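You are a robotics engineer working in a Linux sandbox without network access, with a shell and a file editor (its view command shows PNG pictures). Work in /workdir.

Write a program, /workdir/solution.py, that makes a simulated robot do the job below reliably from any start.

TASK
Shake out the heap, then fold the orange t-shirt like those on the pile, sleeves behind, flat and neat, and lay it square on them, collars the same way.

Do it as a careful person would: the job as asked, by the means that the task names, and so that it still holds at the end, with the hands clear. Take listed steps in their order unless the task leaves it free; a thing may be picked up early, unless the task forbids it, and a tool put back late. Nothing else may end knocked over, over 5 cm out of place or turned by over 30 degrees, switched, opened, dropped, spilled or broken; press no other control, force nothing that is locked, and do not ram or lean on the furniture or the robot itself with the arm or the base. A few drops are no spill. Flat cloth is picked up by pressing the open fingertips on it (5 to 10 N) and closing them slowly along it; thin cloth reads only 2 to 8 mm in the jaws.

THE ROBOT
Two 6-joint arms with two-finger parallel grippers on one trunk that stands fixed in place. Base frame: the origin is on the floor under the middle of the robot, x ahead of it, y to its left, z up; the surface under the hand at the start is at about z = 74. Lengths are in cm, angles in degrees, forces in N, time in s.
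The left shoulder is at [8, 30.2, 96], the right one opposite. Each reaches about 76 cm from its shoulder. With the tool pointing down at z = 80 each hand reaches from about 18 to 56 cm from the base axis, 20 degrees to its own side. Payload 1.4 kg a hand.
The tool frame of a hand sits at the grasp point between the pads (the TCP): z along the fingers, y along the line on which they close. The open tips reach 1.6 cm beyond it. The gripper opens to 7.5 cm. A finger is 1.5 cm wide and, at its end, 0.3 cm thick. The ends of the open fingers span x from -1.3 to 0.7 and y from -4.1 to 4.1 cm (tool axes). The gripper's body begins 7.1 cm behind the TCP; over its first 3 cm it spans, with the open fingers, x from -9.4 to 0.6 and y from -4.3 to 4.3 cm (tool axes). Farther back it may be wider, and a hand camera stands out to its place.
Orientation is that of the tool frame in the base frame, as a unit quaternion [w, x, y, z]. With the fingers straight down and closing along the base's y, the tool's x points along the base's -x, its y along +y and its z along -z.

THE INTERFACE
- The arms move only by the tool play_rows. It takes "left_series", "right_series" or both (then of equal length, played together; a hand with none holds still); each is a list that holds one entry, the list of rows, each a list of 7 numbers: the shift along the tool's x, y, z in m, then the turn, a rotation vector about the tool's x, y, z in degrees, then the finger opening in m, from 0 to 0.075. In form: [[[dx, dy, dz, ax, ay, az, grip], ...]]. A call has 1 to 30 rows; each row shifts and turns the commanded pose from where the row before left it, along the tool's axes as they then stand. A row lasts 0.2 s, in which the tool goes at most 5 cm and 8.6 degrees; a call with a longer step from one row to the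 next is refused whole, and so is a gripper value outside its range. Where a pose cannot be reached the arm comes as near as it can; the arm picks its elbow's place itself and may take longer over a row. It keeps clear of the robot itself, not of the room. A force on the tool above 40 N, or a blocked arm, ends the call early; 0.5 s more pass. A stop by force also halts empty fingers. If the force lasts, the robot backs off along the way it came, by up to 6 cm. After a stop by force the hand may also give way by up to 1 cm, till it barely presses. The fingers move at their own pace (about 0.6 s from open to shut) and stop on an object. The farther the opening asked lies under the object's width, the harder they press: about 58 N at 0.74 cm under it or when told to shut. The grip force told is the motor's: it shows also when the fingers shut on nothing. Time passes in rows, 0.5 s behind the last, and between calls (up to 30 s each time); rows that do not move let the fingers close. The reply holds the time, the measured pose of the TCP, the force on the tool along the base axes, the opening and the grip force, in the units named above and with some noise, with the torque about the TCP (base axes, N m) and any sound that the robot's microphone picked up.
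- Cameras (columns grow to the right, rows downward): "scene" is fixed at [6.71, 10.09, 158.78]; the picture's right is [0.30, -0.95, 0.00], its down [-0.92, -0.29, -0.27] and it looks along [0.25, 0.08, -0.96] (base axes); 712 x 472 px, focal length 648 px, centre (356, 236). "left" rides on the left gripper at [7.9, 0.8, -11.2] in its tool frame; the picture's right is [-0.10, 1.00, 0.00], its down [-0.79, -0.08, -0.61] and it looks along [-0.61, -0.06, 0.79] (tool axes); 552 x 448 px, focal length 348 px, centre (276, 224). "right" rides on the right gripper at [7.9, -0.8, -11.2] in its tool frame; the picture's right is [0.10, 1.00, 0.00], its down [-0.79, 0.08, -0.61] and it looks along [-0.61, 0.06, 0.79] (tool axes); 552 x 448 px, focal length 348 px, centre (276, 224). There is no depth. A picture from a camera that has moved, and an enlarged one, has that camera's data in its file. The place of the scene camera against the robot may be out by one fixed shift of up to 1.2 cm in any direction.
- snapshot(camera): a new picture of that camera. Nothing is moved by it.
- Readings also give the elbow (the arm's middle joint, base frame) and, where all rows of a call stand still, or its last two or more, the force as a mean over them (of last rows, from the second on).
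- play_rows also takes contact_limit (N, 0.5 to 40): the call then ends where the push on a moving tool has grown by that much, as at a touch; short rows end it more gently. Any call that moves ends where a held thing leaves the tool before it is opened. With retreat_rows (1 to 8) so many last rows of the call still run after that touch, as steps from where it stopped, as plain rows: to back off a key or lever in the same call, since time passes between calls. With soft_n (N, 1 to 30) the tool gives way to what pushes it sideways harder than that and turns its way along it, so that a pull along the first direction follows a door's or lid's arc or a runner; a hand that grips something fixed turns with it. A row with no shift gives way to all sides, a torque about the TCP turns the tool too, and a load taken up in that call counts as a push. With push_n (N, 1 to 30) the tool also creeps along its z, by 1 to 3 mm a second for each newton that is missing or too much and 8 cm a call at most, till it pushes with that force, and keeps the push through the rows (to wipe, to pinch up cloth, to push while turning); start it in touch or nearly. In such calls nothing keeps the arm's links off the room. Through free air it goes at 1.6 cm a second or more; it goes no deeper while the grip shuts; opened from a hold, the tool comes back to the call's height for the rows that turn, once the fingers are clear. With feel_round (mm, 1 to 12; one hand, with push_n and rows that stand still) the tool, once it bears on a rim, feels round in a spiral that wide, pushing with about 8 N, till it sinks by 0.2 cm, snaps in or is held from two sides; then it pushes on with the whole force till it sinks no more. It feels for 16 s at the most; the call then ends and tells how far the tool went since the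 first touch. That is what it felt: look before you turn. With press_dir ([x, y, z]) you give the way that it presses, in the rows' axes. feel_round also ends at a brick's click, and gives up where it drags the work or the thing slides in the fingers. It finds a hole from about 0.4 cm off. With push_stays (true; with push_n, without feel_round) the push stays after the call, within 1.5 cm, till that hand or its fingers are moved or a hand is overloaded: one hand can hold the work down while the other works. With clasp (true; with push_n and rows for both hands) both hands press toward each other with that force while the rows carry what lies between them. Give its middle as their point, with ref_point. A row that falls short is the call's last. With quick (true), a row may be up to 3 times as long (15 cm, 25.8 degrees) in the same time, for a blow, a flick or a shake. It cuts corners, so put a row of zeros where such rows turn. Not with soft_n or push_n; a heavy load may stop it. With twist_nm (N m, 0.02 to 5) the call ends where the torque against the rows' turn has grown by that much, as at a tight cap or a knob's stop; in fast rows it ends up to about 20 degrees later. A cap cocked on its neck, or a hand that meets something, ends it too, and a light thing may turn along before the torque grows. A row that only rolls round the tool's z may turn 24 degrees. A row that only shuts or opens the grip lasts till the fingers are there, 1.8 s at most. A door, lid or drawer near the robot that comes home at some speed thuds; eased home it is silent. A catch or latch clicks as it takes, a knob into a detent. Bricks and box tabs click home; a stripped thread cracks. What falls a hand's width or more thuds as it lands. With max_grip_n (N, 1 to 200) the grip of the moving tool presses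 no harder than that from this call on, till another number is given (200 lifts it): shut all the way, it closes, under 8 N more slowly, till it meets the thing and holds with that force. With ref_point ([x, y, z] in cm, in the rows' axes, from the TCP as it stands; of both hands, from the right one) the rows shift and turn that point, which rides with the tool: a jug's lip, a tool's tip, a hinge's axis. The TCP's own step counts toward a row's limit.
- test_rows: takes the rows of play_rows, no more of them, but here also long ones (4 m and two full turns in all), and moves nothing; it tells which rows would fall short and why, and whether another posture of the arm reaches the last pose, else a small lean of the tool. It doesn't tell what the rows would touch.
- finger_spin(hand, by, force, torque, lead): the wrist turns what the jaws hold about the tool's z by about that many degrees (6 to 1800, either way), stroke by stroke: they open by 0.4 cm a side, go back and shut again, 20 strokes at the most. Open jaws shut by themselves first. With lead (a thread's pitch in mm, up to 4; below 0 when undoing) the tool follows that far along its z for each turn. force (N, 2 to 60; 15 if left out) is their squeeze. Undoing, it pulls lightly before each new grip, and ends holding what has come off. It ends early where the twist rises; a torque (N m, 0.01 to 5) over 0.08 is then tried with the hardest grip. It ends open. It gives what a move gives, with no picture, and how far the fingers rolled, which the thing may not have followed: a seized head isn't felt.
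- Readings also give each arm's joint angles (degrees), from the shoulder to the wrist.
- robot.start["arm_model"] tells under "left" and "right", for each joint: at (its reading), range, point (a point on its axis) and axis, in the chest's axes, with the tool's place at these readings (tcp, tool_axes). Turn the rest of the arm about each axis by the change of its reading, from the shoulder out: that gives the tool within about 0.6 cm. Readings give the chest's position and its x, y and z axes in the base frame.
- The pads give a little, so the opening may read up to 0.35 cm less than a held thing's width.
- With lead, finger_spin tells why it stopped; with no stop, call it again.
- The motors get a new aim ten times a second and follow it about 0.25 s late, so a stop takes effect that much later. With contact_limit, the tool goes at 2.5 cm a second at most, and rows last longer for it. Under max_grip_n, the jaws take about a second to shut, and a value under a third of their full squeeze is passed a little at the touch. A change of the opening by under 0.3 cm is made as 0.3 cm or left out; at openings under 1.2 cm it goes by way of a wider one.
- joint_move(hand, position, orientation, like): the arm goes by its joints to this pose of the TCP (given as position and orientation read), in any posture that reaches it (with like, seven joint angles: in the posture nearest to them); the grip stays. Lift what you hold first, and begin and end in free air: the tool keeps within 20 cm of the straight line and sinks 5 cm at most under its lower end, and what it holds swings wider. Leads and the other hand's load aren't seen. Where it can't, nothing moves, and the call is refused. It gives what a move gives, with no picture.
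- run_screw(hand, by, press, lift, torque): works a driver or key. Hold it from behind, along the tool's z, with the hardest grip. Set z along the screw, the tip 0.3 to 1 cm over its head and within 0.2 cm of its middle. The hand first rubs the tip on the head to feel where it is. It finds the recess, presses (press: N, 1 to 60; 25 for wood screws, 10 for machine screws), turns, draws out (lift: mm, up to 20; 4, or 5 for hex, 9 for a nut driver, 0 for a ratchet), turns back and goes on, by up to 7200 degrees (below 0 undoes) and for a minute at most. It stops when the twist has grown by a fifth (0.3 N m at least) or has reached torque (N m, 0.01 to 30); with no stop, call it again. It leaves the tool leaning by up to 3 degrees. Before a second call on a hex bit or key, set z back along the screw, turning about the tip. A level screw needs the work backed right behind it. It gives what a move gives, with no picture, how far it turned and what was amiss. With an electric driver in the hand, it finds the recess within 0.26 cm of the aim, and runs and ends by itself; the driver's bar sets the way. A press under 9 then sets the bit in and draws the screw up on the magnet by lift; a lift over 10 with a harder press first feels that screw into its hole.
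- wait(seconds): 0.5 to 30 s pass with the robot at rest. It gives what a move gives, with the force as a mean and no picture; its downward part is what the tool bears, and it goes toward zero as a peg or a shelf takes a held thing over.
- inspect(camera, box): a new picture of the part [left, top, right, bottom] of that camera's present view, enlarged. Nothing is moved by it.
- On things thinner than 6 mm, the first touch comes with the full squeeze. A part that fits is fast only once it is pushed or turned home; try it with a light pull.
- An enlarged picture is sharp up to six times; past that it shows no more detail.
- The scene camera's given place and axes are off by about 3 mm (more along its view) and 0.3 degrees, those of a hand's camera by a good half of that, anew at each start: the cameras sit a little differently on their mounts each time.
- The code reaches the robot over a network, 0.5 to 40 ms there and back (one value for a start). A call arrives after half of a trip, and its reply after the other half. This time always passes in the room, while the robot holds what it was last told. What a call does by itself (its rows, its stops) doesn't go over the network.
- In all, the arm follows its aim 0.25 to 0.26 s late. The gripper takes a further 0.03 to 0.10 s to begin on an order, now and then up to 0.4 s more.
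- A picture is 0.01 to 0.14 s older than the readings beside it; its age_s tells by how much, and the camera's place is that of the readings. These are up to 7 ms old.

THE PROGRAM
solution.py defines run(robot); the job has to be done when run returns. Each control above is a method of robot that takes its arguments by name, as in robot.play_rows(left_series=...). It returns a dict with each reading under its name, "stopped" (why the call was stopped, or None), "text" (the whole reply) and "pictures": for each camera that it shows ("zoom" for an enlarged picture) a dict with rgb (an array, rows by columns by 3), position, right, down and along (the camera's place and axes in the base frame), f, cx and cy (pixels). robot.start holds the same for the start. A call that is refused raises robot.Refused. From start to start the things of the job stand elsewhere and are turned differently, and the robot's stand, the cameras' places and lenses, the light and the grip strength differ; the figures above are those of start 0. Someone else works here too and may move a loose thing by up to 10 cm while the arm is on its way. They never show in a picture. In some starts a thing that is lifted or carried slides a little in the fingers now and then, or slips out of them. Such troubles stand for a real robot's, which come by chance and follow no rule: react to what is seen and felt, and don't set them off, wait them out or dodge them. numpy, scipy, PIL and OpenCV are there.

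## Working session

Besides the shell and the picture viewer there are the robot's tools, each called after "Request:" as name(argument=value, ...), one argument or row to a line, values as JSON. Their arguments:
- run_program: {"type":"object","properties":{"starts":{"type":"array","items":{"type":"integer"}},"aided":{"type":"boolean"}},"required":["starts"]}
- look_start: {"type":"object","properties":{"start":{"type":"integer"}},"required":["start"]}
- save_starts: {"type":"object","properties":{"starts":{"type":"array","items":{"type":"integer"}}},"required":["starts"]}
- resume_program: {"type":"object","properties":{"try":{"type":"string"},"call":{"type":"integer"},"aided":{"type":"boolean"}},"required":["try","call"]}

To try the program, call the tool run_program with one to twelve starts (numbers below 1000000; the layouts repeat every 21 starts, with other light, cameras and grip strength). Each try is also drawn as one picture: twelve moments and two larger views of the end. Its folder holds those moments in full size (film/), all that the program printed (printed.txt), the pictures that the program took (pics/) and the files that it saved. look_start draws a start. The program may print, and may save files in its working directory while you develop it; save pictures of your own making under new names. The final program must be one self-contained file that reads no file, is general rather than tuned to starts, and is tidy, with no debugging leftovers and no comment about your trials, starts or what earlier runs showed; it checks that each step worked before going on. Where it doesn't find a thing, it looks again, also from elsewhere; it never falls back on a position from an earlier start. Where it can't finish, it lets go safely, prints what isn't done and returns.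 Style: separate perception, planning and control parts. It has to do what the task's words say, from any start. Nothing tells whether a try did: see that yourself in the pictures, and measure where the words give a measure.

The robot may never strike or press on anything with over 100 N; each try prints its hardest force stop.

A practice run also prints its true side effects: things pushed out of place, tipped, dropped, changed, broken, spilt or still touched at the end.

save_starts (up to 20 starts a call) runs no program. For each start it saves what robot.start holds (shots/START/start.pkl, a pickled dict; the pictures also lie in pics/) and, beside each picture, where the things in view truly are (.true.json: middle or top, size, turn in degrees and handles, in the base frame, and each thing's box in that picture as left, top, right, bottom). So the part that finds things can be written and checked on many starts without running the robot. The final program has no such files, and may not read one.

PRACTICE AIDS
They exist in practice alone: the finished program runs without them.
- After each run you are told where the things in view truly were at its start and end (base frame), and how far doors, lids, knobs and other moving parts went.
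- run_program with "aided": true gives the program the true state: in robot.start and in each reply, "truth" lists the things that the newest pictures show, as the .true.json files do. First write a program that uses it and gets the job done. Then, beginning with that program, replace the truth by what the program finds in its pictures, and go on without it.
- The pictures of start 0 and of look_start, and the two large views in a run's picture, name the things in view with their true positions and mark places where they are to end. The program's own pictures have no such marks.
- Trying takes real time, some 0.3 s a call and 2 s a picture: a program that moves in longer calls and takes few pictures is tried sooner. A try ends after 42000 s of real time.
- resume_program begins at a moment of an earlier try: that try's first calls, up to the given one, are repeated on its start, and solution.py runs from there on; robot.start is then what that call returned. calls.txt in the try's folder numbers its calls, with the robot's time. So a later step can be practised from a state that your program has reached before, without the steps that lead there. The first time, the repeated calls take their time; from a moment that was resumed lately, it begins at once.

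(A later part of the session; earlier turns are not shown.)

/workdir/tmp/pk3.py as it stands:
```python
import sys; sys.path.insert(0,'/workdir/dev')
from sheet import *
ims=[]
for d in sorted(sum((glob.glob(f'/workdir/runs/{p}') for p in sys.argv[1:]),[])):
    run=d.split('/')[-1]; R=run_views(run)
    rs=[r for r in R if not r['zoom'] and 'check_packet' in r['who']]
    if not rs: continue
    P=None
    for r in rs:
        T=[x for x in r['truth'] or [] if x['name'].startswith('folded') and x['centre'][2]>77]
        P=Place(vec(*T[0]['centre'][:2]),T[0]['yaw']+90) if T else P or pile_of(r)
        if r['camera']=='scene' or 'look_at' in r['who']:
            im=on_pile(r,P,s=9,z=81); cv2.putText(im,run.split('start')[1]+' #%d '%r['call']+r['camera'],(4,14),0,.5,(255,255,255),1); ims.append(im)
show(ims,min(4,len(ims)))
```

```bash
cd /workdir; cat tmp/fake4.py; grep -vE "see|step" tmp/dry/log.txt | cut -c1-150 | tail -42
```

```text
_S={'pile':Place(*true_pile(START)),'spans':[55,76,62,43,69,76,62,43,43],'dots':[None,1],'hem':[1,1,1],'held':[((54,33.5),(0,23.2)),((54,33.5),(0,23.2)),((0,23.2),(54,-33.5)),((54,33.5),(54,-33.5)),((0,23.2),(66,0)),((0,23.2),(66,0)),((0,23.2),(54,-33.5)),((54,33.5),(54,-33.5)),((54,33.5),(54,-33.5))],'err':[vec(1.5,-2,4)]}
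find_pile=lambda views,guess,search:(guess or _S['pile'],1.0)
hand_error=lambda *a:(vec(0,0,0),vec(1.2,-.8))
overhang=lambda *a:0
def _taut(self,ridge,place,h):
    r=Ridge(_S['spans'].pop(0)/2); self.carry(r.way(place,[(0,h)])); return r
Arms.tauten=_taut
class Outline:
    def __init__(s,views,pile,height=0):
        a=np.radians(np.arange(0,360,10)); s.rim=s.spots=vec(42,12)+12*np.stack([np.cos(a),np.sin(a)],1); s.by_table=np.ones(36,bool)&(START%2==1); s.views=views
    def tip(s,d,near=None): return near if near is not None else vec(33,22 if len(_S['spans'])%2 else 8) if d[0]<-.9 else vec(34,0)+10*d*vec(0,1)*(d[1]>0)
    def inward(s,spot): return unit(vec(50,16)-spot) if abs(spot[1])>.1 else vec(0,1)
    def hem(s): return (vec(31,39),vec(32,-6)) if _S['hem'].pop(0) else None
    def body(s,place): return place,46.4
    def top_half(s,place): return place.moved(-2.5),36.5,-23,23
def find_dot(views,near,h):
    if _S['dots'] and _S['dots'].pop(0) is None: return None
    return near+vec(2.7,0)*(h<74.5)
knit_heading=lambda v,near,h: near.heading+(_S['err'].pop()[2] if h>80 and _S['err'] else 0)

def _drape(s,outline,top,span):
    l,r=map(np.array,_S['held'].pop(0)); s.held={LEFT:l,RIGHT:r}; s.top=top; s.by_shoulders=min(l[0],r[0])>36; note('drape',l,r,top)
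Drape.__init__=_drape
#134 [press_and_close<pinch<take_side_line] 0s t=215.3 | l [23.8 25.8 74.9] e[-0. -0.  0.] 0d F[0 0 0] g0.3 | r [41.6  9.1 70.8] e[ 0. -0.  0.] 0d F[0
   ridge Ridge(half=np.float64(12.510025484366507), twists=(np.float64(-121.22588449622684), np.float64(-59.57877071390375)))
#135 [carry<take_side_line<lay_on_pile] 0s t=219.2 | l [ 29.9  29.7 123.5] e[-0. -0.  0.] 0d F[0 0 0] g0.3 | r [ 49.2  13.4 122.7] e[0. 0. 0.] 0d F[0 
#136 [carry<lay_on_pile<fold] 0s t=222.1 | l [ 41.3  -5.2 125.9] e[-0.  0.  0.] 0d F[0 0 0] g0.3 | r [ 66.1 -10.3 125.2] e[0. 0. 0.] 0d F[0 1 0] g0.3
#137 [carry<lay_on_pile<fold] 0s t=224.4 | l [ 38.1 -17.9 122.9] e[-0.  0.  0.] 0d F[0 0 0] g0.3 | r [ 66.3 -23.4 122.3] e[0. 0. 0.] 0d F[0 1 0] g0.3
#138 [carry<lay_on_pile<fold] 0s t=230.9 | l [40.4 -9.5 95.8] e[-0.  0.  0.] 0d F[0 0 0] g0.3 | r [ 68.3 -14.7  95. ] e[-0.  0.  0.] 0d F[0 1 0] g0.3
#139 [carry<lay_on_pile<fold] 0s t=233.2 | l [ 37.9 -24.3  81.9] e[-0.  0.  0.] 0d F[0 0 0] g0.3 | r [ 65.9 -29.1  81.6] e[-0.  0.  0.] 0d F[0 1 0] g0
   laid [0. 0. 4.]
#142 [let_go<lay_on_pile<fold] 0s t=234.5 | l [ 36.4 -21.7  89.2] e[-0.  0.  0.] 0d F[0 0 0] g3.0 | r [ 65.9 -29.1  88.9] e[-0.  0.  0.] 0d F[0 1 0] g
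#143 [travel<park<pat_down] 0s t=237.6 | l [ 18.2  53.  100. ] e[ 0. -0.  0.] 0d F[0 0 0] g4.5
#145 [travel<pat<_pat2] 0s t=239.1 | r [ 62.3 -26.1  84.7] e[-0.  0.  0.] 0d F[0 1 0] g5.0
#146 [pat<_pat2<pat_down] 0s t=241.2 | r [ 62.3 -26.1  88.7] e[-0.  0.  0.] 0d F[0 1 0] g5.0
#148 [travel<pat<_pat2] 0s t=242.9 | r [ 40.3 -23.2  84.9] e[0. 0. 0.] 0d F[0 1 0] g5.0
#149 [pat<_pat2<pat_down] 0s t=245.0 | r [ 40.3 -23.2  88.9] e[0. 0. 0.] 0d F[0 1 0] g5.0
#151 [travel<pat<_pat2] 0s t=246.7 | r [42.6 -2.3 84.9] e[-0.  0.  0.] 0d F[0 1 0] g5.0
#152 [pat<_pat2<pat_down] 0s t=248.8 | r [42.6 -2.3 88.9] e[-0.  0.  0.] 0d F[0 1 0] g5.0
#153 [travel<park<_check] 0s t=251.1 | r [ 18.2 -53.  100. ] e[ 0.  0. -0.] 0d F[0 1 0] g4.5
#156 [travel<look_at<check_packet] 0s t=253.8 | r [ 52.9 -26.9 103. ] e[ 0.  0. -0.] 0d F[0 1 0] g0.0
   packet [-0.3  0. ] [0. 0.]
#158 [let_go<put_down<tidy_up] 0s t=255.1 | l [ 18.2  53.  107.3] e[ 0. -0.  0.] 0d F[0 0 0] g4.5 | r [ 52.9 -26.9 110. ] e[ 0.  0. -0.] 0d F[0 1 0] g
#159 [travel<park<put_down] 0s t=257.8 | l [ 18.2  53.  100. ] e[ 0. -0.  0.] 0d F[0 0 0] g4.5 | r [ 18.2 -53.  100. ] e[ 0.  0. -0.] 0d F[0 1 0] g4.5
#161 [travel<look_at<fit_pile] 0s t=260.5 | r [ 52.9 -27.1 103. ] e[ 0.  0. -0.] 0d F[0 1 0] g0.0
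   pile (57.3,-14.4,-6.1) 1.0
   top dot [-2.9  0. ]
   push [-15.   15.5   0.   -1.   19. ] (58.8,-26.4,20.0) 0.0
   push cost 8.05
#163 [travel<_feel_table<push_pile] 1s t=262.6 | r [43.6  7.6 79.4] e[-0. -0.  0.] 0d F[0 1 0] g0.0
#164 [_feel_table<push_pile<move_pile] 0s t=264.5 | r [42.9  6.8 73.4] e[-0. -0.  0.] 0d F[0 1 0] g0.0
   sag -2.08
#165 [push_pile<move_pile<restore_pile] 0s t=265.4 | r [43.5  6.1 75.3] e[-0. -0.  0.] 0d F[0 1 0] g0.0
#166 [push_pile<move_pile<restore_pile] 0s t=266.3 | r [43.2  3.6 75.3] e[-0.  0.  0.] 0d F[0 1 0] g0.0
#167 [push_pile<move_pile<restore_pile] 0s t=267.4 | r [41.6 -1.1 75.4] e[-0.  0.  0.] 0d F[0 1 0] g0.0
#168 [push_pile<move_pile<restore_pile] 0s t=268.5 | r [40.6 -4.9 75.4] e[-0.  0.  0.] 0d F[0 1 0] g0.0
#169 [push_pile<move_pile<restore_pile] 0s t=269.6 | r [39.7 -8.8 75.4] e[0. 0. 0.] 0d F[0 1 0] g0.0
#170 [push_pile<move_pile<restore_pile] 0s t=270.7 | r [ 39.2 -12.8  75.4] e[0. 0. 0.] 0d F[0 1 0] g0.0
#171 [push_pile<move_pile<restore_pile] 0s t=271.8 | r [ 39.1 -16.9  75.4] e[0. 0. 0.] 0d F[0 1 0] g0.0
#172 [push_pile<move_pile<restore_pile] 0s t=273.3 | r [ 37.5 -12.6  88.2] e[0. 0. 0.] 0d F[0 1 0] g0.0
#173 [travel<park<fit_pile] 0s t=275.6 | r [ 18.2 -53.  100. ] e[ 0.  0. -0.] 0d F[0 1 0] g4.5
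#175 [travel<look_at<fit_pile] 0s t=278.1 | r [ 51.  -43.6 109. ] e[ 0.  0. -0.] 0d F[0 1 0] g0.0
   pile (58.8,-26.4,20.0) 1.0
   top dot [-2.9 -0. ]
#177 [travel<park<tidy_up] 0s t=280.6 | r [ 18.2 -53.  100. ] e[ 0.  0. -0.] 0d F[0 1 0] g4.5
```

```bash
cd /workdir; rm -rf src_059; cp -r src src_059
```

```text
(no output)
```

Request:
run_program(
  starts=[126,127,128,129,130,131,132,133,134,135,136,137],
  aided=true,
)

```text
start 126: the program ran to its end; ended at 434 s after 269 calls; force stops 0; side effects: none; picture: runs/059_start126/film.png
truly, at the start (base frame, cm): orange t-shirt middle [32.4, 16.3, 78.6], its own corners (two of the hem, then the upper outer ends) [[42.2, 12.1, 74.2], [39.0, 14.0, 74.1], [42.0, 20.3, 77.0], [41.9, 18.9, 74.4]], the middle of its top edge [26.6, 18.4, 81.9], 12% lying open
truly, at the end (base frame, cm): orange t-shirt middle [47.5, -40.6, 80.0], its own corners (two of the hem, then the upper outer ends) [[67.0, -36.7, 79.1], [53.5, -52.8, 80.5], [51.5, -41.4, 79.0], [53.9, -34.3, 79.2]], the middle of its top edge [64.8, -46.7, 79.1], 32% lying open; folded orange t-shirt middle [48.3, -40.3, 77.9], turned -105.0 degrees; folded orange t-shirt middle [47.9, -39.6, 76.0], turned -108.0 degrees; shirt board middle [48.3, -40.1, 74.5], turned -107.0 degrees
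truly, parts that move: left curtain slides from 0 (shut) to 806 (open) mm: 644.6 at the start, 644.6 to 644.6 on the way, 644.6 at the end

start 127: the program ran to its end; ended at 377 s after 221 calls; force stops 0; side effects: none; picture: runs/059_start127/film.png
truly, at the start (base frame, cm): orange t-shirt middle [32.4, 16.4, 78.6], its own corners (two of the hem, then the upper outer ends) [[42.2, 12.1, 74.2], [39.0, 14.0, 74.1], [42.0, 20.3, 77.0], [41.9, 18.9, 74.4]], the middle of its top edge [26.6, 18.5, 81.9], 12% lying open; folded orange t-shirt middle [45.9, -33.7, 77.9], turned -79.0 degrees; folded orange t-shirt middle [45.2, -33.2, 76.0], turned -82.0 degrees; shirt board middle [45.7, -33.5, 74.5], turned -80.0 degrees
truly, at the end (base frame, cm): orange t-shirt middle [42.8, -34.5, 80.5], its own corners (two of the hem, then the upper outer ends) [[54.1, -28.8, 79.1], [45.7, -43.5, 79.8], [47.7, -33.3, 79.8], [49.7, -36.5, 79.1]], the middle of its top edge [60.7, -29.8, 79.2], 29% lying open; folded orange t-shirt middle [44.8, -33.5, 77.9], turned -80.0 degrees; folded orange t-shirt middle [44.1, -33.0, 76.0], turned -83.0 degrees; shirt board middle [44.6, -33.2, 74.5], turned -81.0 degrees

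start 128: the program ran to its end; ended at 521 s after 312 calls; force stops 1, the hardest at 40 N; side effects: none; picture: runs/059_start128/film.png
truly, at the start (base frame, cm): orange t-shirt middle [32.4, 16.4, 78.6], its own corners (two of the hem, then the upper outer ends) [[42.2, 12.1, 74.2], [39.0, 14.0, 74.1], [42.0, 20.3, 77.0], [41.9, 18.9, 74.4]], the middle of its top edge [26.6, 18.5, 81.9], 12% lying open; folded orange t-shirt middle [50.0, -36.1, 77.9], turned -95.0 degrees; folded orange t-shirt middle [49.5, -35.5, 76.0], turned -98.0 degrees; shirt board middle [49.9, -35.9, 74.5], turned -96.0 degrees
truly, at the end (base frame, cm): orange t-shirt middle [47.9, -35.5, 80.1], its own corners (two of the hem, then the upper outer ends) [[61.7, -33.4, 79.1], [56.5, -42.8, 79.1], [49.6, -35.4, 79.8], [54.0, -31.5, 79.7]], the middle of its top edge [65.7, -38.4, 79.3], 31% lying open; folded orange t-shirt middle [48.7, -36.1, 77.9], turned -95.0 degrees; folded orange t-shirt middle [48.1, -35.5, 76.0], turned -98.0 degrees; shirt board middle [48.6, -35.8, 74.5], turned -96.0 degrees
truly, parts that move: left curtain slides from 0 (shut) to 806 (open) mm: 644.6 at the start, 644.6 to 644.6 on the way, 644.6 at the end
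This go failed: a move ended early: stopped in row 3 (right hand): the force on the tool passed its limit at 40 N (the readings are from after the stop); the commanded pose is now the measured one

start 129: the program ran to its end; ended at 369 s after 237 calls; force stops 0; side effects: shirt board was pushed out of place; picture: runs/059_start129/film.png
truly, at the start (base frame, cm): orange t-shirt middle [31.4, 23.5, 78.1], its own corners (two of the hem, then the upper outer ends) [[21.9, 22.2, 74.9], [32.2, 25.7, 74.1], [22.7, 12.8, 74.8], [23.8, 29.9, 74.1]], the middle of its top edge [42.0, 20.1, 74.4], 12% lying open
truly, at the end (base frame, cm): orange t-shirt middle [51.9, -31.0, 79.9], its own corners (two of the hem, then the upper outer ends) [[68.0, -18.0, 79.1], [61.6, -34.3, 79.1], [54.0, -29.2, 80.3], [62.1, -29.8, 79.4]], the middle of its top edge [69.1, -28.7, 79.1], 30% lying open
truly, parts that move: left curtain slides from 0 (shut) to 806 (open) mm: 644.6 at the start, 644.6 to 644.6 on the way, 644.6 at the end

start 130: the program ran to its end; ended at 400 s after 239 calls; force stops 0; side effects: none; picture: runs/059_start130/film.png
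truly, at the start (base frame, cm): orange t-shirt middle [32.4, 16.4, 78.6], its own corners (two of the hem, then the upper outer ends) [[42.2, 12.1, 74.2], [39.0, 14.0, 74.1], [42.0, 20.3, 77.0], [41.9, 18.9, 74.4]], the middle of its top edge [26.6, 18.5, 81.9], 12% lying open; folded orange t-shirt middle [47.5, -36.3, 77.9], turned -104.0 degrees; folded orange t-shirt middle [47.0, -35.6, 76.0], turned -107.0 degrees; shirt board middle [47.4, -36.0, 74.5], turned -106.0 degrees
truly, at the end (base frame, cm): orange t-shirt middle [47.2, -35.9, 80.0], its own corners (two of the hem, then the upper outer ends) [[62.5, -33.1, 79.1], [50.4, -47.3, 79.6], [51.5, -37.2, 79.7], [58.1, -31.4, 79.0]], the middle of its top edge [65.1, -40.6, 79.1], 32% lying open; folded orange t-shirt middle [47.8, -36.5, 77.9], turned -104.0 degrees; folded orange t-shirt middle [47.3, -35.7, 76.0], turned -107.0 degrees; shirt board middle [47.7, -36.2, 74.5], turned -105.0 degrees
truly, parts that move: left curtain slides from 0 (shut) to 806 (open) mm: 644.6 at the start, 644.6 to 644.6 on the way, 644.6 at the end

start 131: the program ran to its end; ended at 277 s after 162 calls; force stops 0; side effects: none; picture: runs/059_start131/film.png
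truly, at the start (base frame, cm): orange t-shirt middle [27.6, 20.5, 78.1], its own corners (two of the hem, then the upper outer ends) [[37.1, 21.8, 74.9], [26.8, 18.3, 74.1], [36.3, 31.2, 74.8], [35.2, 14.1, 74.1]], the middle of its top edge [17.0, 23.9, 74.4], 12% lying open; folded orange t-shirt middle [46.4, -31.7, 77.9], turned -77.0 degrees
truly, at the end (base frame, cm): orange t-shirt middle [49.3, 27.9, 75.0], its own corners (two of the hem, then the upper outer ends) [[69.3, 35.6, 74.1], [39.6, 7.1, 74.2], [42.0, 4.4, 74.1], [67.4, 47.8, 74.1]], the middle of its top edge [65.3, 19.3, 74.2], 47% lying open; folded orange t-shirt middle [46.4, -31.7, 77.9], turned -77.0 degrees; folded orange t-shirt middle [45.7, -31.3, 76.0], turned -79.0 degrees; shirt board middle [46.2, -31.5, 74.5], turned -78.0 degrees
This go failed: the fold across is not neat
Not done: the shirt does not lie neatly folded on the pile

start 132: the program ran to its end; ended at 675 s after 403 calls; force stops 0; side effects: none; picture: runs/059_start132/film.png
truly, at the start (base frame, cm): orange t-shirt middle [31.4, 18.5, 78.1], its own corners (two of the hem, then the upper outer ends) [[21.9, 17.2, 74.9], [32.3, 20.7, 74.1], [22.7, 7.8, 74.8], [23.9, 24.9, 74.1]], the middle of its top edge [42.0, 15.0, 74.4], 12% lying open
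truly, at the end (base frame, cm): orange t-shirt middle [44.8, 14.2, 78.3], its own corners (two of the hem, then the upper outer ends) [[54.6, 30.5, 74.2], [36.5, 17.1, 74.5], [46.9, 20.4, 79.4], [36.6, 9.3, 76.2]], the middle of its top edge [49.4, 11.0, 80.8], 16% lying open; folded orange t-shirt middle [51.0, -35.1, 77.9], turned -98.0 degrees; folded orange t-shirt middle [50.5, -34.4, 76.0], turned -101.0 degrees
This go failed: the hem was not found
Not done: the shirt does not lie neatly folded on the pile

start 133: the program ran to its end; ended at 388 s after 234 calls; force stops 0; side effects: none; picture: runs/059_start133/film.png
truly, at the start (base frame, cm): orange t-shirt middle [27.6, 20.5, 78.1], its own corners (two of the hem, then the upper outer ends) [[37.1, 21.8, 74.9], [26.8, 18.3, 74.1], [36.3, 31.2, 74.8], [35.2, 14.1, 74.1]], the middle of its top edge [17.0, 23.9, 74.4], 12% lying open; folded orange t-shirt middle [40.9, -32.3, 77.9], turned -88.0 degrees; folded orange t-shirt middle [40.3, -31.7, 76.0], turned -91.0 degrees; shirt board middle [40.8, -32.0, 74.5], turned -89.0 degrees
truly, at the end (base frame, cm): orange t-shirt middle [38.0, -31.2, 80.1], its own corners (two of the hem, then the upper outer ends) [[49.7, -26.4, 79.1], [47.3, -36.8, 80.4], [41.9, -27.9, 80.6], [42.8, -34.7, 79.0]], the middle of its top edge [56.6, -28.0, 79.4], 30% lying open; folded orange t-shirt middle [41.4, -31.0, 77.9], turned -84.0 degrees; folded orange t-shirt middle [40.7, -30.5, 76.0], turned -86.0 degrees; shirt board middle [41.2, -30.7, 74.5], turned -85.0 degrees
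truly, parts that move: left curtain slides from 0 (shut) to 806 (open) mm: 644.6 at the start, 644.6 to 644.6 on the way, 644.6 at the end

start 134: the program ran to its end; ended at 385 s after 253 calls; force stops 0; side effects: none; picture: runs/059_start134/film.png
truly, at the start (base frame, cm): orange t-shirt middle [27.6, 20.5, 78.1], its own corners (two of the hem, then the upper outer ends) [[37.1, 21.8, 74.9], [26.8, 18.3, 74.1], [36.3, 31.2, 74.8], [35.2, 14.1, 74.1]], the middle of its top edge [17.0, 23.9, 74.4], 12% lying open; folded orange t-shirt middle [42.7, -32.8, 77.9], turned -85.0 degrees; folded orange t-shirt middle [42.1, -32.3, 76.0], turned -88.0 degrees
truly, at the end (base frame, cm): orange t-shirt middle [40.3, -32.0, 80.0], its own corners (two of the hem, then the upper outer ends) [[53.0, -23.7, 80.4], [47.0, -40.3, 80.5], [47.0, -30.8, 80.0], [49.5, -34.3, 79.0]], the middle of its top edge [53.0, -28.7, 79.1], 30% lying open; folded orange t-shirt middle [42.9, -31.9, 77.9], turned -85.0 degrees; folded orange t-shirt middle [42.3, -31.4, 76.0], turned -87.0 degrees; shirt board middle [42.8, -31.7, 74.5], turned -86.0 degrees
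truly, parts that move: left curtain slides from 0 (shut) to 806 (open) mm: 644.6 at the start, 644.6 to 644.6 on the way, 644.6 at the end

start 135: the program ran to its end; ended at 352 s after 243 calls; force stops 0; side effects: none; picture: runs/059_start135/film.png
truly, at the start (base frame, cm): orange t-shirt middle [31.6, 17.6, 78.6], its own corners (two of the hem, then the upper outer ends) [[21.8, 21.9, 74.2], [25.0, 20.0, 74.1], [22.0, 13.7, 77.0], [22.1, 15.0, 74.4]], the middle of its top edge [37.4, 15.5, 81.9], 12% lying open
truly, at the end (base frame, cm): orange t-shirt middle [49.6, -37.4, 80.0], its own corners (two of the hem, then the upper outer ends) [[65.4, -36.8, 79.1], [52.0, -49.2, 79.5], [53.0, -38.5, 79.0], [57.7, -29.2, 79.0]], the middle of its top edge [66.2, -43.2, 79.7], 32% lying open; folded orange t-shirt middle [50.2, -36.8, 77.9], turned -110.0 degrees; folded orange t-shirt middle [49.8, -36.0, 76.0], turned -113.0 degrees; shirt board middle [50.1, -36.5, 74.5], turned -111.0 degrees
truly, parts that move: left curtain slides from 0 (shut) to 806 (open) mm: 644.6 at the start, 644.6 to 644.6 on the way, 644.6 at the end

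start 136: the program ran to its end; ended at 289 s after 172 calls; force stops 0; side effects: none; picture: runs/059_start136/film.png
truly, at the start (base frame, cm): orange t-shirt middle [37.6, 20.5, 78.1], its own corners (two of the hem, then the upper outer ends) [[47.1, 21.8, 74.9], [36.8, 18.3, 74.1], [46.3, 31.2, 74.8], [45.2, 14.1, 74.1]], the middle of its top edge [27.0, 23.9, 74.4], 12% lying open; folded orange t-shirt middle [58.8, -26.4, 77.9], turned -70.0 degrees; folded orange t-shirt middle [58.1, -26.1, 76.0], turned -72.0 degrees; shirt board middle [58.6, -26.3, 74.5], turned -71.0 degrees
truly, at the end (base frame, cm): orange t-shirt middle [57.8, -26.3, 80.0], its own corners (two of the hem, then the upper outer ends) [[68.6, -12.2, 79.1], [66.9, -29.1, 80.5], [61.2, -22.1, 79.5], [65.7, -25.3, 79.7]], the middle of its top edge [75.4, -19.4, 79.1], 32% lying open
truly, parts that move: left curtain slides from 0 (shut) to 806 (open) mm: 644.6 at the start, 644.6 to 644.6 on the way, 644.6 at the end

start 137: the program ran to its end; ended at 338 s after 218 calls; force stops 0; side effects: none; picture: runs/059_start137/film.png
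truly, at the start (base frame, cm): orange t-shirt middle [32.4, 16.3, 78.6], its own corners (two of the hem, then the upper outer ends) [[42.2, 12.1, 74.2], [39.0, 14.0, 74.1], [42.0, 20.3, 77.0], [41.9, 18.9, 74.4]], the middle of its top edge [26.6, 18.4, 81.9], 12% lying open; folded orange t-shirt middle [43.7, -33.5, 77.9], turned -98.0 degrees; folded orange t-shirt middle [43.1, -32.8, 76.0], turned -101.0 degrees; shirt board middle [43.5, -33.2, 74.5], turned -99.0 degrees
truly, at the end (base frame, cm): orange t-shirt middle [44.9, 14.0, 78.5], its own corners (two of the hem, then the upper outer ends) [[37.6, 19.0, 74.1], [40.6, 14.4, 77.8], [43.5, 5.4, 76.5], [51.5, 21.3, 75.1]], the middle of its top edge [41.5, 2.1, 76.4], 12% lying open; folded orange t-shirt middle [43.7, -33.5, 77.9], turned -98.0 degrees; folded orange t-shirt middle [43.1, -32.8, 76.0], turned -101.0 degrees; shirt board middle [43.5, -33.2, 74.5], turned -99.0 degrees
This go failed: a move ended early: stopped in row 5 (left hand): the held thing left the tool; the commanded pose is now the measured one
Not done: the shirt does not lie neatly folded on the pile
```

```bash
cd /workdir; python3 dev/brief.py 059 | grep -vE "LOCAL (prepat|free)" | sed -E 's/own \[\[.*\], (\[[^]]*\])\] box/neck \1 box/' | cut -c1-200
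```

```text
== 126 R shake L shake R S68 l28 l11 shake L S69 l2 L S68 l3 HEM0.52 L R S45 FLING@154 
    @169 spread (22.3,15.6,-0.2) 46.65 None; L shake R S66 l10 R S76 l2 L S70 l1 HEM0.42 L R S44 FLING@275 
    @287 spread (21.7,15.9,1.3) 47.43 [47.4 0.7]; L R 
    @316 half (35.8,36.4,-40.6) 36.49 -25.02 23.29 -37.61 15.16 1.7; 
    @326 push [-15. -15.5 0. 1. 17. ] (52.8,-30.4,-43.3) 2.19; 
    @354 half (35.8,36.4,-40.6) 36.65 -25.05 23.32 -37.6 15.1 1.74; L R 
    @382 LOCAL laid neck [17.5, -2.1] box [[13.6, -14.4], [17.5, 13.4], [-15.1, 15.6], [-18.2, -12.8]] 0.31 84.1; 
    @382 laid [0. 0. 0.]; 
    @405 packet [ 0.6 -1.1] [1.8 1.2]; 
    @414 push [-15. 15.5 0. -1. 17. ] (47.6,-40.1,-16.9) 0.35; 
    @434 LOCAL end neck [17.6, -1.9] box [[13.9, -14.7], [15.7, 15.3], [-15.0, 15.7], [-17.8, -13.9]] 0.32 83.3;
== 127 R shake L shake R S76 l-4 L S70 l0 HEM0.52 L R S40 FLING@106 
    @120 spread (21.0,15.1,0.5) 45.65 None; L shake R S61 l11 L S60 l6 l5 HEM0.49 L R S43 FLING@215 
    @227 spread (21.7,15.5,1.4) 46.93 [47.2 0.2]; L R 
    @251 half (34.7,37.3,-40.1) 38.42 -24.41 23.23 -38.6 17.39 0.2; 
    @253 push [-15. -15.5 0. 1. 21. ] (45.5,-19.9,-19.3) 0.22; 
    @277 half (34.7,37.3,-40.1) 38.42 -24.47 23.23 -38.6 17.39 0.2; L R L [clearance carry<take_side_line<lay_on_pile 1.9] 
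    @311 LOCAL laid neck [15.8, 0.3] box [[18.7, -6.7], [17.2, 12.6], [-14.6, 12.0], [-18.6, -10.1]] 0.28 84.5; 
    @311 laid [ 2.5 -1.5 0. ]; 
    @326 LOCAL laid neck [16.4, 1.0] box [[17.7, -6.8], [15.4, 13.4], [-16.6, 12.8], [-20.2, -9.3]] 0.28 84.6; 
    @326 laid [ 0.3 -0.7 -4.5]; 
    @348 packet [ 0.1 -0.3] [1.1 1.7]; 
    @355 push [-15. 15.5 0. -1. 21. ] (42.6,-33.9,7.4) 2.25; 
    @377 LOCAL end neck [16.3, 0.9] box [[-18.9, -10.8], [17.6, -6.9], [15.4, 13.5], [-16.7, 13.0]] 0.29 84.3;
== 128 R shake L shake R S66 l9 R S72 l-1 HEM0.57 L R S41 FLING@110 
    @123 spread (21.4,15.0,4.4) 44.27 None; L shake R S65 l6 R S75 l2 L S70 l1 HEM0.52 L R S40 FLING@230 
    @241 spread (21.1,14.5,3.2) 46.01 [47.8 -1. ]; L R 
    @246 TROUBLE job stopped in row 3 (right hand): the force on the tool passed its limit at 40 N (the readings are from after the stop); the commanded pose is now the measured one; 
    @251 anchored left [ 0.1 0.3 -0.1] 0.82; 
    @251 anchored right [ 0.2 -0.2 -0.3] 0.64; R shake L shake R S66 l17 l5 R S68 l0 HEM0.3 L R S43 FLING@358 
    @370 spread (22.5,15.1,1.9) 46.94 [46.7 -0.4]; L R 
    @399 half (35.3,36.8,-39.2) 35.54 -23.75 22.65 -41.19 15.55 0.28; 
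    @405 push [-15. -15.5 0. 1. 19. ] (54.0,-24.6,-32.8) 0.98; 
    @433 half (35.3,36.8,-39.3) 35.87 -23.68 21.23 -41.34 15.55 0.36; L R L [clearance carry<take_side_line<lay_on_pile 1.8] 
    @471 LOCAL laid neck [17.1, -0.8] box [[13.6, -13.5], [15.4, 15.5], [-15.7, 15.3], [-16.9, -10.4]] 0.3 84.5; 
    @471 laid [ 1. -0.2 -3. ]; 
    @492 packet [0.8 0.1] [0.7 3.1]; 
    @498 push [-15. 15.5 0. -1. 19. ] (48.3,-35.6,-5.2) 1.83; 
    @520 LOCAL end neck [17.1, -0.8] box [[13.9, -13.9], [15.4, 15.5], [-15.8, 15.4], [-15.5, -12.6]] 0.31 83.8;
== 129 R shake L shake R S66 l17 l4 R S73 l18 l9 shake L S80 l-4 L S73 l0 HEM0.32 L R S43 FLING@176 
    @185 spread (21.5,14.8,1.4) 46.94 [47.1 -0.2]; L R 
    @207 half (35.4,36.7,-41.1) 35.2 -24.58 24.35 -40.56 14.95 0.88; 
    @215 push [-15. -15.5 0. 1. 21. ] (48.1,-16.5,-15.2) 2.02; 
    @238 push [-11.2 -15.5 0. 1. 13. ] (49.2,-16.4,-10.8) 3.19; 
    @258 half (35.4,36.7,-41.1) 35.19 -24.47 24.19 -40.57 14.95 0.88; L R 
    @284 LOCAL laid neck [18.2, -0.7] box [[13.6, -15.3], [17.7, 16.2], [-14.0, 14.9], [-17.0, -11.6]] 0.29 83.6; 
    @284 laid [ 2.6 1.2 -3. ]; 
    @299 LOCAL laid neck [16.3, -0.8] box [[11.8, -15.6], [15.5, 16.1], [-16.8, 12.8], [-19.0, -12.9]] 0.29 83.4; 
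    @299 laid [ 0.5 0.4 -1.5]; 
    @320 packet [0.3 0.7] [2.1 0.8]; 
    @326 push [-3.8 15.5 0. -1. 23. ] (50.2,-40.5,2.8) 72.28; 
    @348 push [ 0. -15.5 0. 1. 7. ] (50.1,-29.5,13.6) 2.81; 
    @369 LOCAL end neck [18.0, 0.5] box [[-14.8, -15.7], [15.2, -14.9], [15.8, 17.1], [-16.1, 11.2]] 0.3 83.1;
== 130 R shake L shake R S66 l19 l8 shake L S80 l-2 L S69 l3 HEM0.25 L R S45 FLING@149 
    @157 spread (21.8,15.1,-1.3) 47.18 None; L shake R S64 l13 l-0 R S73 l3 L S67 l3 HEM0.48 L R S46 FLING@266 
    @272 spread (21.4,15.3,0.9) 46.66 [47.2 -0.2]; L R 
    @294 half (35.5,36.7,-37.9) 36.45 -23.91 22.94 -37.95 16.03 -0.05; 
    @297 push [-15. -15.5 0. 1. 17. ] (52.3,-26.5,-39.5) 0.01; 
    @320 half (35.5,36.7,-38.0) 36.44 -23.9 22.94 -37.99 16.03 -0.05; L R 
    @350 LOCAL laid neck [17.8, 0.1] box [[16.4, -11.0], [16.7, 15.2], [-16.0, 15.3], [-14.7, -14.1]] 0.31 85.3; 
    @350 laid [ 1. -0.2 -2. ]; 
    @371 packet [0.9 0.1] [1.4 1.8]; 
    @378 push [-15. 15.5 0. -1. 17. ] (47.3,-36.1,-14.2) 0.06; 
    @399 LOCAL end neck [17.8, 0.2] box [[16.5, -11.0], [16.8, 15.4], [-16.5, 15.3], [-15.3, -15.5]] 0.32 83.0;
== 131 R shake L shake R S69 l2 L S67 l2 HEM0.29 L R S44 FLING@107 
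    @121 spread (22.3,15.0,-0.2) 48.65 None; L shake R S66 l4 R S68 l12 L S59 l8 HEM0.5 L R S39 FLING@231 
    @243 spread (22.0,14.5,-0.1) 46.4 [47.7 -3.5]; L R 
    @272 half (35.3,36.8,-38.9) 35.74 -22.95 25.63 -32.4 18.14 0.52; 
    @272 TROUBLE job the fold across is not neat; 
    @276 LOCAL end neck [29.9, 45.4] box [[7.3, 33.0], [42.4, 66.2], [24.2, 84.2], [-13.2, 54.4]] 0.47 78.0;
== 132 R shake L shake R S80 l2 L S68 l4 HEM0.42 L R S44 FLING@122 
    @135 spread (21.4,17.2,-2.0) 46.96 [52.2 -1. ]; L shake R S77 l3 L S65 l5 HEM0.36 L R S48 FLING@225 
    @237 spread (22.3,14.2,-0.8) 47.17 [51.8 -1.1]; L shake R S68 l4 L S58 l7 hem- 
    @309 TROUBLE hem the hem does not lie straight; L shake R shake L S66 l28 l7 shake R S68 l28 l28 
    @416 TROUBLE hem the shirt's lower edge did not come within reach; shake R S72 l28 l28 
    @458 TROUBLE hem the shirt's lower edge did not come within reach; shake R S73 l28 l4 shake L S66 l14 l5 
    @541 TROUBLE hem a corner of the shirt is not where it was put; shake L S69 l14 l7 
    @581 TROUBLE hem a corner of the shirt is not where it was put; shake L S67 l15 l6 
    @621 TROUBLE hem a corner of the shirt is not where it was put; shake L S68 l15 l6 
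    @661 TROUBLE hem a corner of the shirt is not where it was put; 
    @663 TROUBLE job the hem was not found; 
    @675 LOCAL end neck [-8.0, 45.4] box [[-5.8, 37.6], [5.8, 67.6], [-5.1, 65.7], [-28.8, 40.9]] 0.16 89.0;
== 133 R shake L shake R S66 l10 L S68 l2 HEM0.41 L R S43 FLING@107 
    @121 spread (21.5,15.8,1.4) 46.69 None; L shake R S66 l8 R S73 l2 L S68 l3 HEM0.39 L R S46 FLING@227 
    @239 spread (22.4,15.5,0.9) 47.17 [47.1 0. ]; L R 
    @265 half (34.9,37.1,-39.6) 37.47 -24.43 23.91 -38.6 16.65 1.93; 
    @272 push [ -3.8 -15.5 0. 1. 17. ] (41.5,-16.4,-8.9) 1.02; 
    @295 half (34.9,37.1,-39.6) 37.46 -24.44 23.89 -38.57 16.66 1.93; L R 
    @323 LOCAL laid neck [18.2, -0.0] box [[16.6, -11.3], [16.3, 12.7], [-16.6, 13.3], [-15.8, -13.0]] 0.29 84.4; 
    @323 laid [ 2.2 -1.3 0. ]; 
    @338 LOCAL laid neck [15.3, 1.1] box [[14.4, -9.7], [13.6, 13.9], [-18.6, 15.0], [-17.3, -12.2]] 0.29 84.0; 
    @338 laid [ 0. -0.5 0. ]; [clearance let_go<lay_on_pile<fold 1.4] 
    @359 packet [-0.5 -0.2] [0.9 0.4]; 
    @366 push [-7.5 15.5 0. -1. 17. ] (41.1,-32.7,2.2) 0.48; 
    @387 LOCAL end neck [15.4, 1.4] box [[-18.3, -14.0], [14.6, -9.7], [13.5, 14.2], [-19.0, 15.3]] 0.3 82.7;
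== 134 R shake L shake R S69 l0 HEM0.41 L R S44 FLING@87 
    @102 spread (21.3,16.1,1.0) 45.17 None; L shake R S68 l3 R S79 l-0 L S73 l-3 HEM0.35 L R S46 FLING@212 
    @225 spread (21.5,16.4,0.9) 46.17 [45.8 -0.9]; L R 
    @254 half (34.3,37.6,-40.8) 38.08 -24.3 24.99 -38.76 16.9 0.52; 
    @262 push [ -7.5 -15.5 0. 1. 17. ] (43.3,-17.7,-12.2) 0.46; 
    @289 half (34.3,37.6,-40.7) 37.79 -24.3 20.9 -38.23 16.9 0.52; L R 
    @318 LOCAL laid neck [18.8, 1.3] box [[20.2, -6.8], [17.2, 15.8], [-15.6, 15.8], [-16.6, -13.1]] 0.31 83.7; 
    @318 laid [ 2. 0.9 -2.5]; 
    @333 LOCAL laid neck [10.3, 2.4] box [[11.5, -11.7], [15.7, 15.4], [-18.2, 14.5], [-20.3, -10.8]] 0.29 83.6; 
    @333 laid [ 0.2 1.3 -1.5]; 
    @355 packet [-0.1 1.1] [0.5 0.9]; 
    @362 push [-7.5 15.5 0. -1. 17. ] (41.3,-32.6,2.7) 0.51; 
    @384 LOCAL end neck [10.3, 2.3] box [[-20.3, -13.1], [11.9, -11.7], [15.7, 15.4], [-18.4, 14.4]] 0.3 82.5;
== 135 R shake L shake R S67 l12 l13 R S49 l6 R S66 l19 l9 l20 l8 L S68 l0 HEM0.44 L R S42 FLING@192 
    @204 spread (22.1,14.6,1.6) 46.93 [47.3 1.6]; L R 
    @234 half (35.8,36.4,-36.7) 36.27 -23.98 23.94 -38.15 15.73 0.34; 
    @243 push [-15. -15.5 0. 1. 15. ] (53.9,-27.2,-38.8) 1.04; 
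    @270 half (35.8,36.4,-36.6) 36.73 -23.99 23.94 -38.13 15.73 0.34; L R 
    @298 LOCAL laid neck [17.1, -0.8] box [[16.5, -10.5], [17.0, 14.7], [-15.7, 13.2], [-15.2, -15.6]] 0.3 84.9; 
    @298 laid [0. 0. 0.]; 
    @321 packet [ 1.3 -0.2] [0.5 2.4]; 
    @332 push [-15. 15.5 0. -1. 13. ] (49.9,-36.3,-22.1) 0.63; 
    @351 LOCAL end neck [17.2, -0.5] box [[14.2, -14.1], [17.0, 14.8], [-15.5, 13.6], [-15.7, -15.0]] 0.32 82.9;
== 136 R shake L shake R S68 l6 l6 R S81 l2 L S70 l2 HEM0.35 L R S43 FLING@141 
    @147 spread (23.5,15.8,0.3) 46.9 [46.7 -0. ]; L R 
    @169 half (35.2,36.9,-40.1) 37.13 -25.25 23.36 -39.59 16.15 1.37; 
    @172 push [-15. -15.5 0. 1. 19. ] (57.4,-13.4,-6.9) 14.4; 
    @195 half (35.2,36.9,-40.1) 37.13 -25.23 23.36 -39.6 16.15 1.37; L R 
    @222 LOCAL laid neck [19.3, -0.8] box [[19.7, -8.9], [18.1, 15.6], [-14.7, 15.7], [-17.1, -11.5]] 0.3 84.7; 
    @222 laid [ 2.2 0.5 -1.5]; 
    @237 LOCAL laid neck [17.9, -0.5] box [[18.6, -8.6], [16.8, 15.4], [-16.0, 15.1], [-18.4, -11.3]] 0.3 84.2; 
    @237 laid [ 1. 0.4 -1.5]; 
    @259 packet [1.1 0.5] [1.7 1.4]; 
    @266 push [-15. 15.5 0. -1. 21. ] (58.1,-25.8,23.6) 0.58; 
    @289 LOCAL end neck [17.8, -1.4] box [[-18.3, -14.3], [18.8, -9.5], [16.3, 14.7], [-16.4, 13.8]] 0.32 82.5;
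== 137 R shake L shake R S69 l1 R S69 l-0 HEM0.74 L R S37 shake R S71 l9 L S58 l4 HEM0.45 L R S42 FLING@180 
    @195 spread (22.0,14.7,4.7) 46.61 None; L shake R S66 l3 R S76 l0 L S64 l6 HEM0.54 L R S41 FLING@302 
    @314 spread (22.2,15.0,3.6) 46.54 [47.2 -1. ]; L R 
    @324 TROUBLE job stopped in row 5 (left hand): the held thing left the tool; the commanded pose is now the measured one; 
    @327 anchored left [-0.1 0.3 0. ] 1.1; 
    @337 anchored right [ 0.1 -0.6 -0. ] 1.02; 
    @337 LOCAL end neck [-7.1, 34.9] box [[-9.2, 34.4], [2.3, 38.7], [-4.7, 60.2], [-14.4, 55.1]] 0.12 87.6;
```

```bash
cd /workdir; rm -f tmp/m.png; python3 tmp/pk3.py '059_start*' | tail -3; python3 tmp/lay1.py 059 | tail -8 | cut -c1-220
```

```text
129 u 14.9 k-f  0.5 nk 32.8 -0.2|pin 1.3 -15.5 26.8 -16.0|bel  0.0 -0.5 -1.5|end -16.0 -12.5  8.5 -12.8|NL -14.0 14.9 NR -17.1 -11.7 FR 13.5 -15.3 FL 17.7 16.2|nk 18.2 -0.7|c  1.1  0.7
130 u 16.0 k-f  0.0 nk 35.6  0.2|pin 2.8 -14.2 25.2 -13.7|bel -0.2 -0.1 -1.0|end -15.9 -11.8  7.5 -12.7|NL -16.0 15.3 NR -14.7 -14.1 FR 16.4 -11.0 FL 16.7 15.2|nk 17.8  0.1|c -0.7  0.5
133 u 16.7 k-f  1.0 nk 35.7  0.0|pin 1.6 -14.4 25.3 -14.5|bel  0.5 -0.1 -2.4|end -15.0 -11.3  8.0 -13.0|NL -16.5 13.3 NR -15.8 -12.9 FR 16.6 -11.3 FL 16.3 12.7|nk 18.2 -0.0|c -1.1 -0.7
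134 u 16.9 k-f  2.5 nk 37.6  0.1|pin 1.9 -15.7 26.2 -15.2|bel -1.2  0.9 -1.6|end -17.5 -10.9  7.4 -11.9|NL -15.6 15.9 NR -16.7 -12.9 FR 20.2  -6.8 FL 17.2 15.8|nk 18.8  1.3|c -0.9  0.6
135 u 15.7 k-f -1.5 nk 35.2  0.6|pin 1.8 -13.9 25.9 -13.8|bel  0.2 -0.3 -0.3|end -15.6 -11.9  9.2 -12.7|NL -15.7 13.2 NR -15.2 -15.5 FR 16.5 -10.5 FL 17.0 14.7|nk 17.1 -0.8|c -0.3 -0.8
136 u 16.1 k-f  0.5 nk 36.7 -0.4|pin 2.4 -14.1 25.7 -14.1|bel -0.3  0.6 -2.6|end -16.8 -10.9  7.8 -11.3|NL -14.7 15.7 NR -17.2 -11.5 FR 19.6  -8.9 FL 18.1 15.7|nk 19.3 -0.8|c  0.3  0.7
avg u 16.1 k-f  0.6 nk 35.8 -0.4|pin 2.4 -14.4 25.8 -14.4|bel -0.3 -0.0 -1.6|end -16.1 -11.7  7.8 -12.6|NL -15.3 14.6 NR -16.7 -12.4 FR 16.5 -10.9 FL 17.0 14.7|nk 17.8 -0.4|c -0.4 -0.0
std u  0.8 k-f  1.6 nk  1.8  0.7|pin 1.0   0.7  0.5   0.7|bel  0.6  0.4  0.7|end   0.8   0.5  1.0   0.6|NL   0.8  1.3 NR   1.2   1.7 FR  2.5   2.9 FL  0.8  1.3|nk  1.0  0.9|c  0.7  0.8
```

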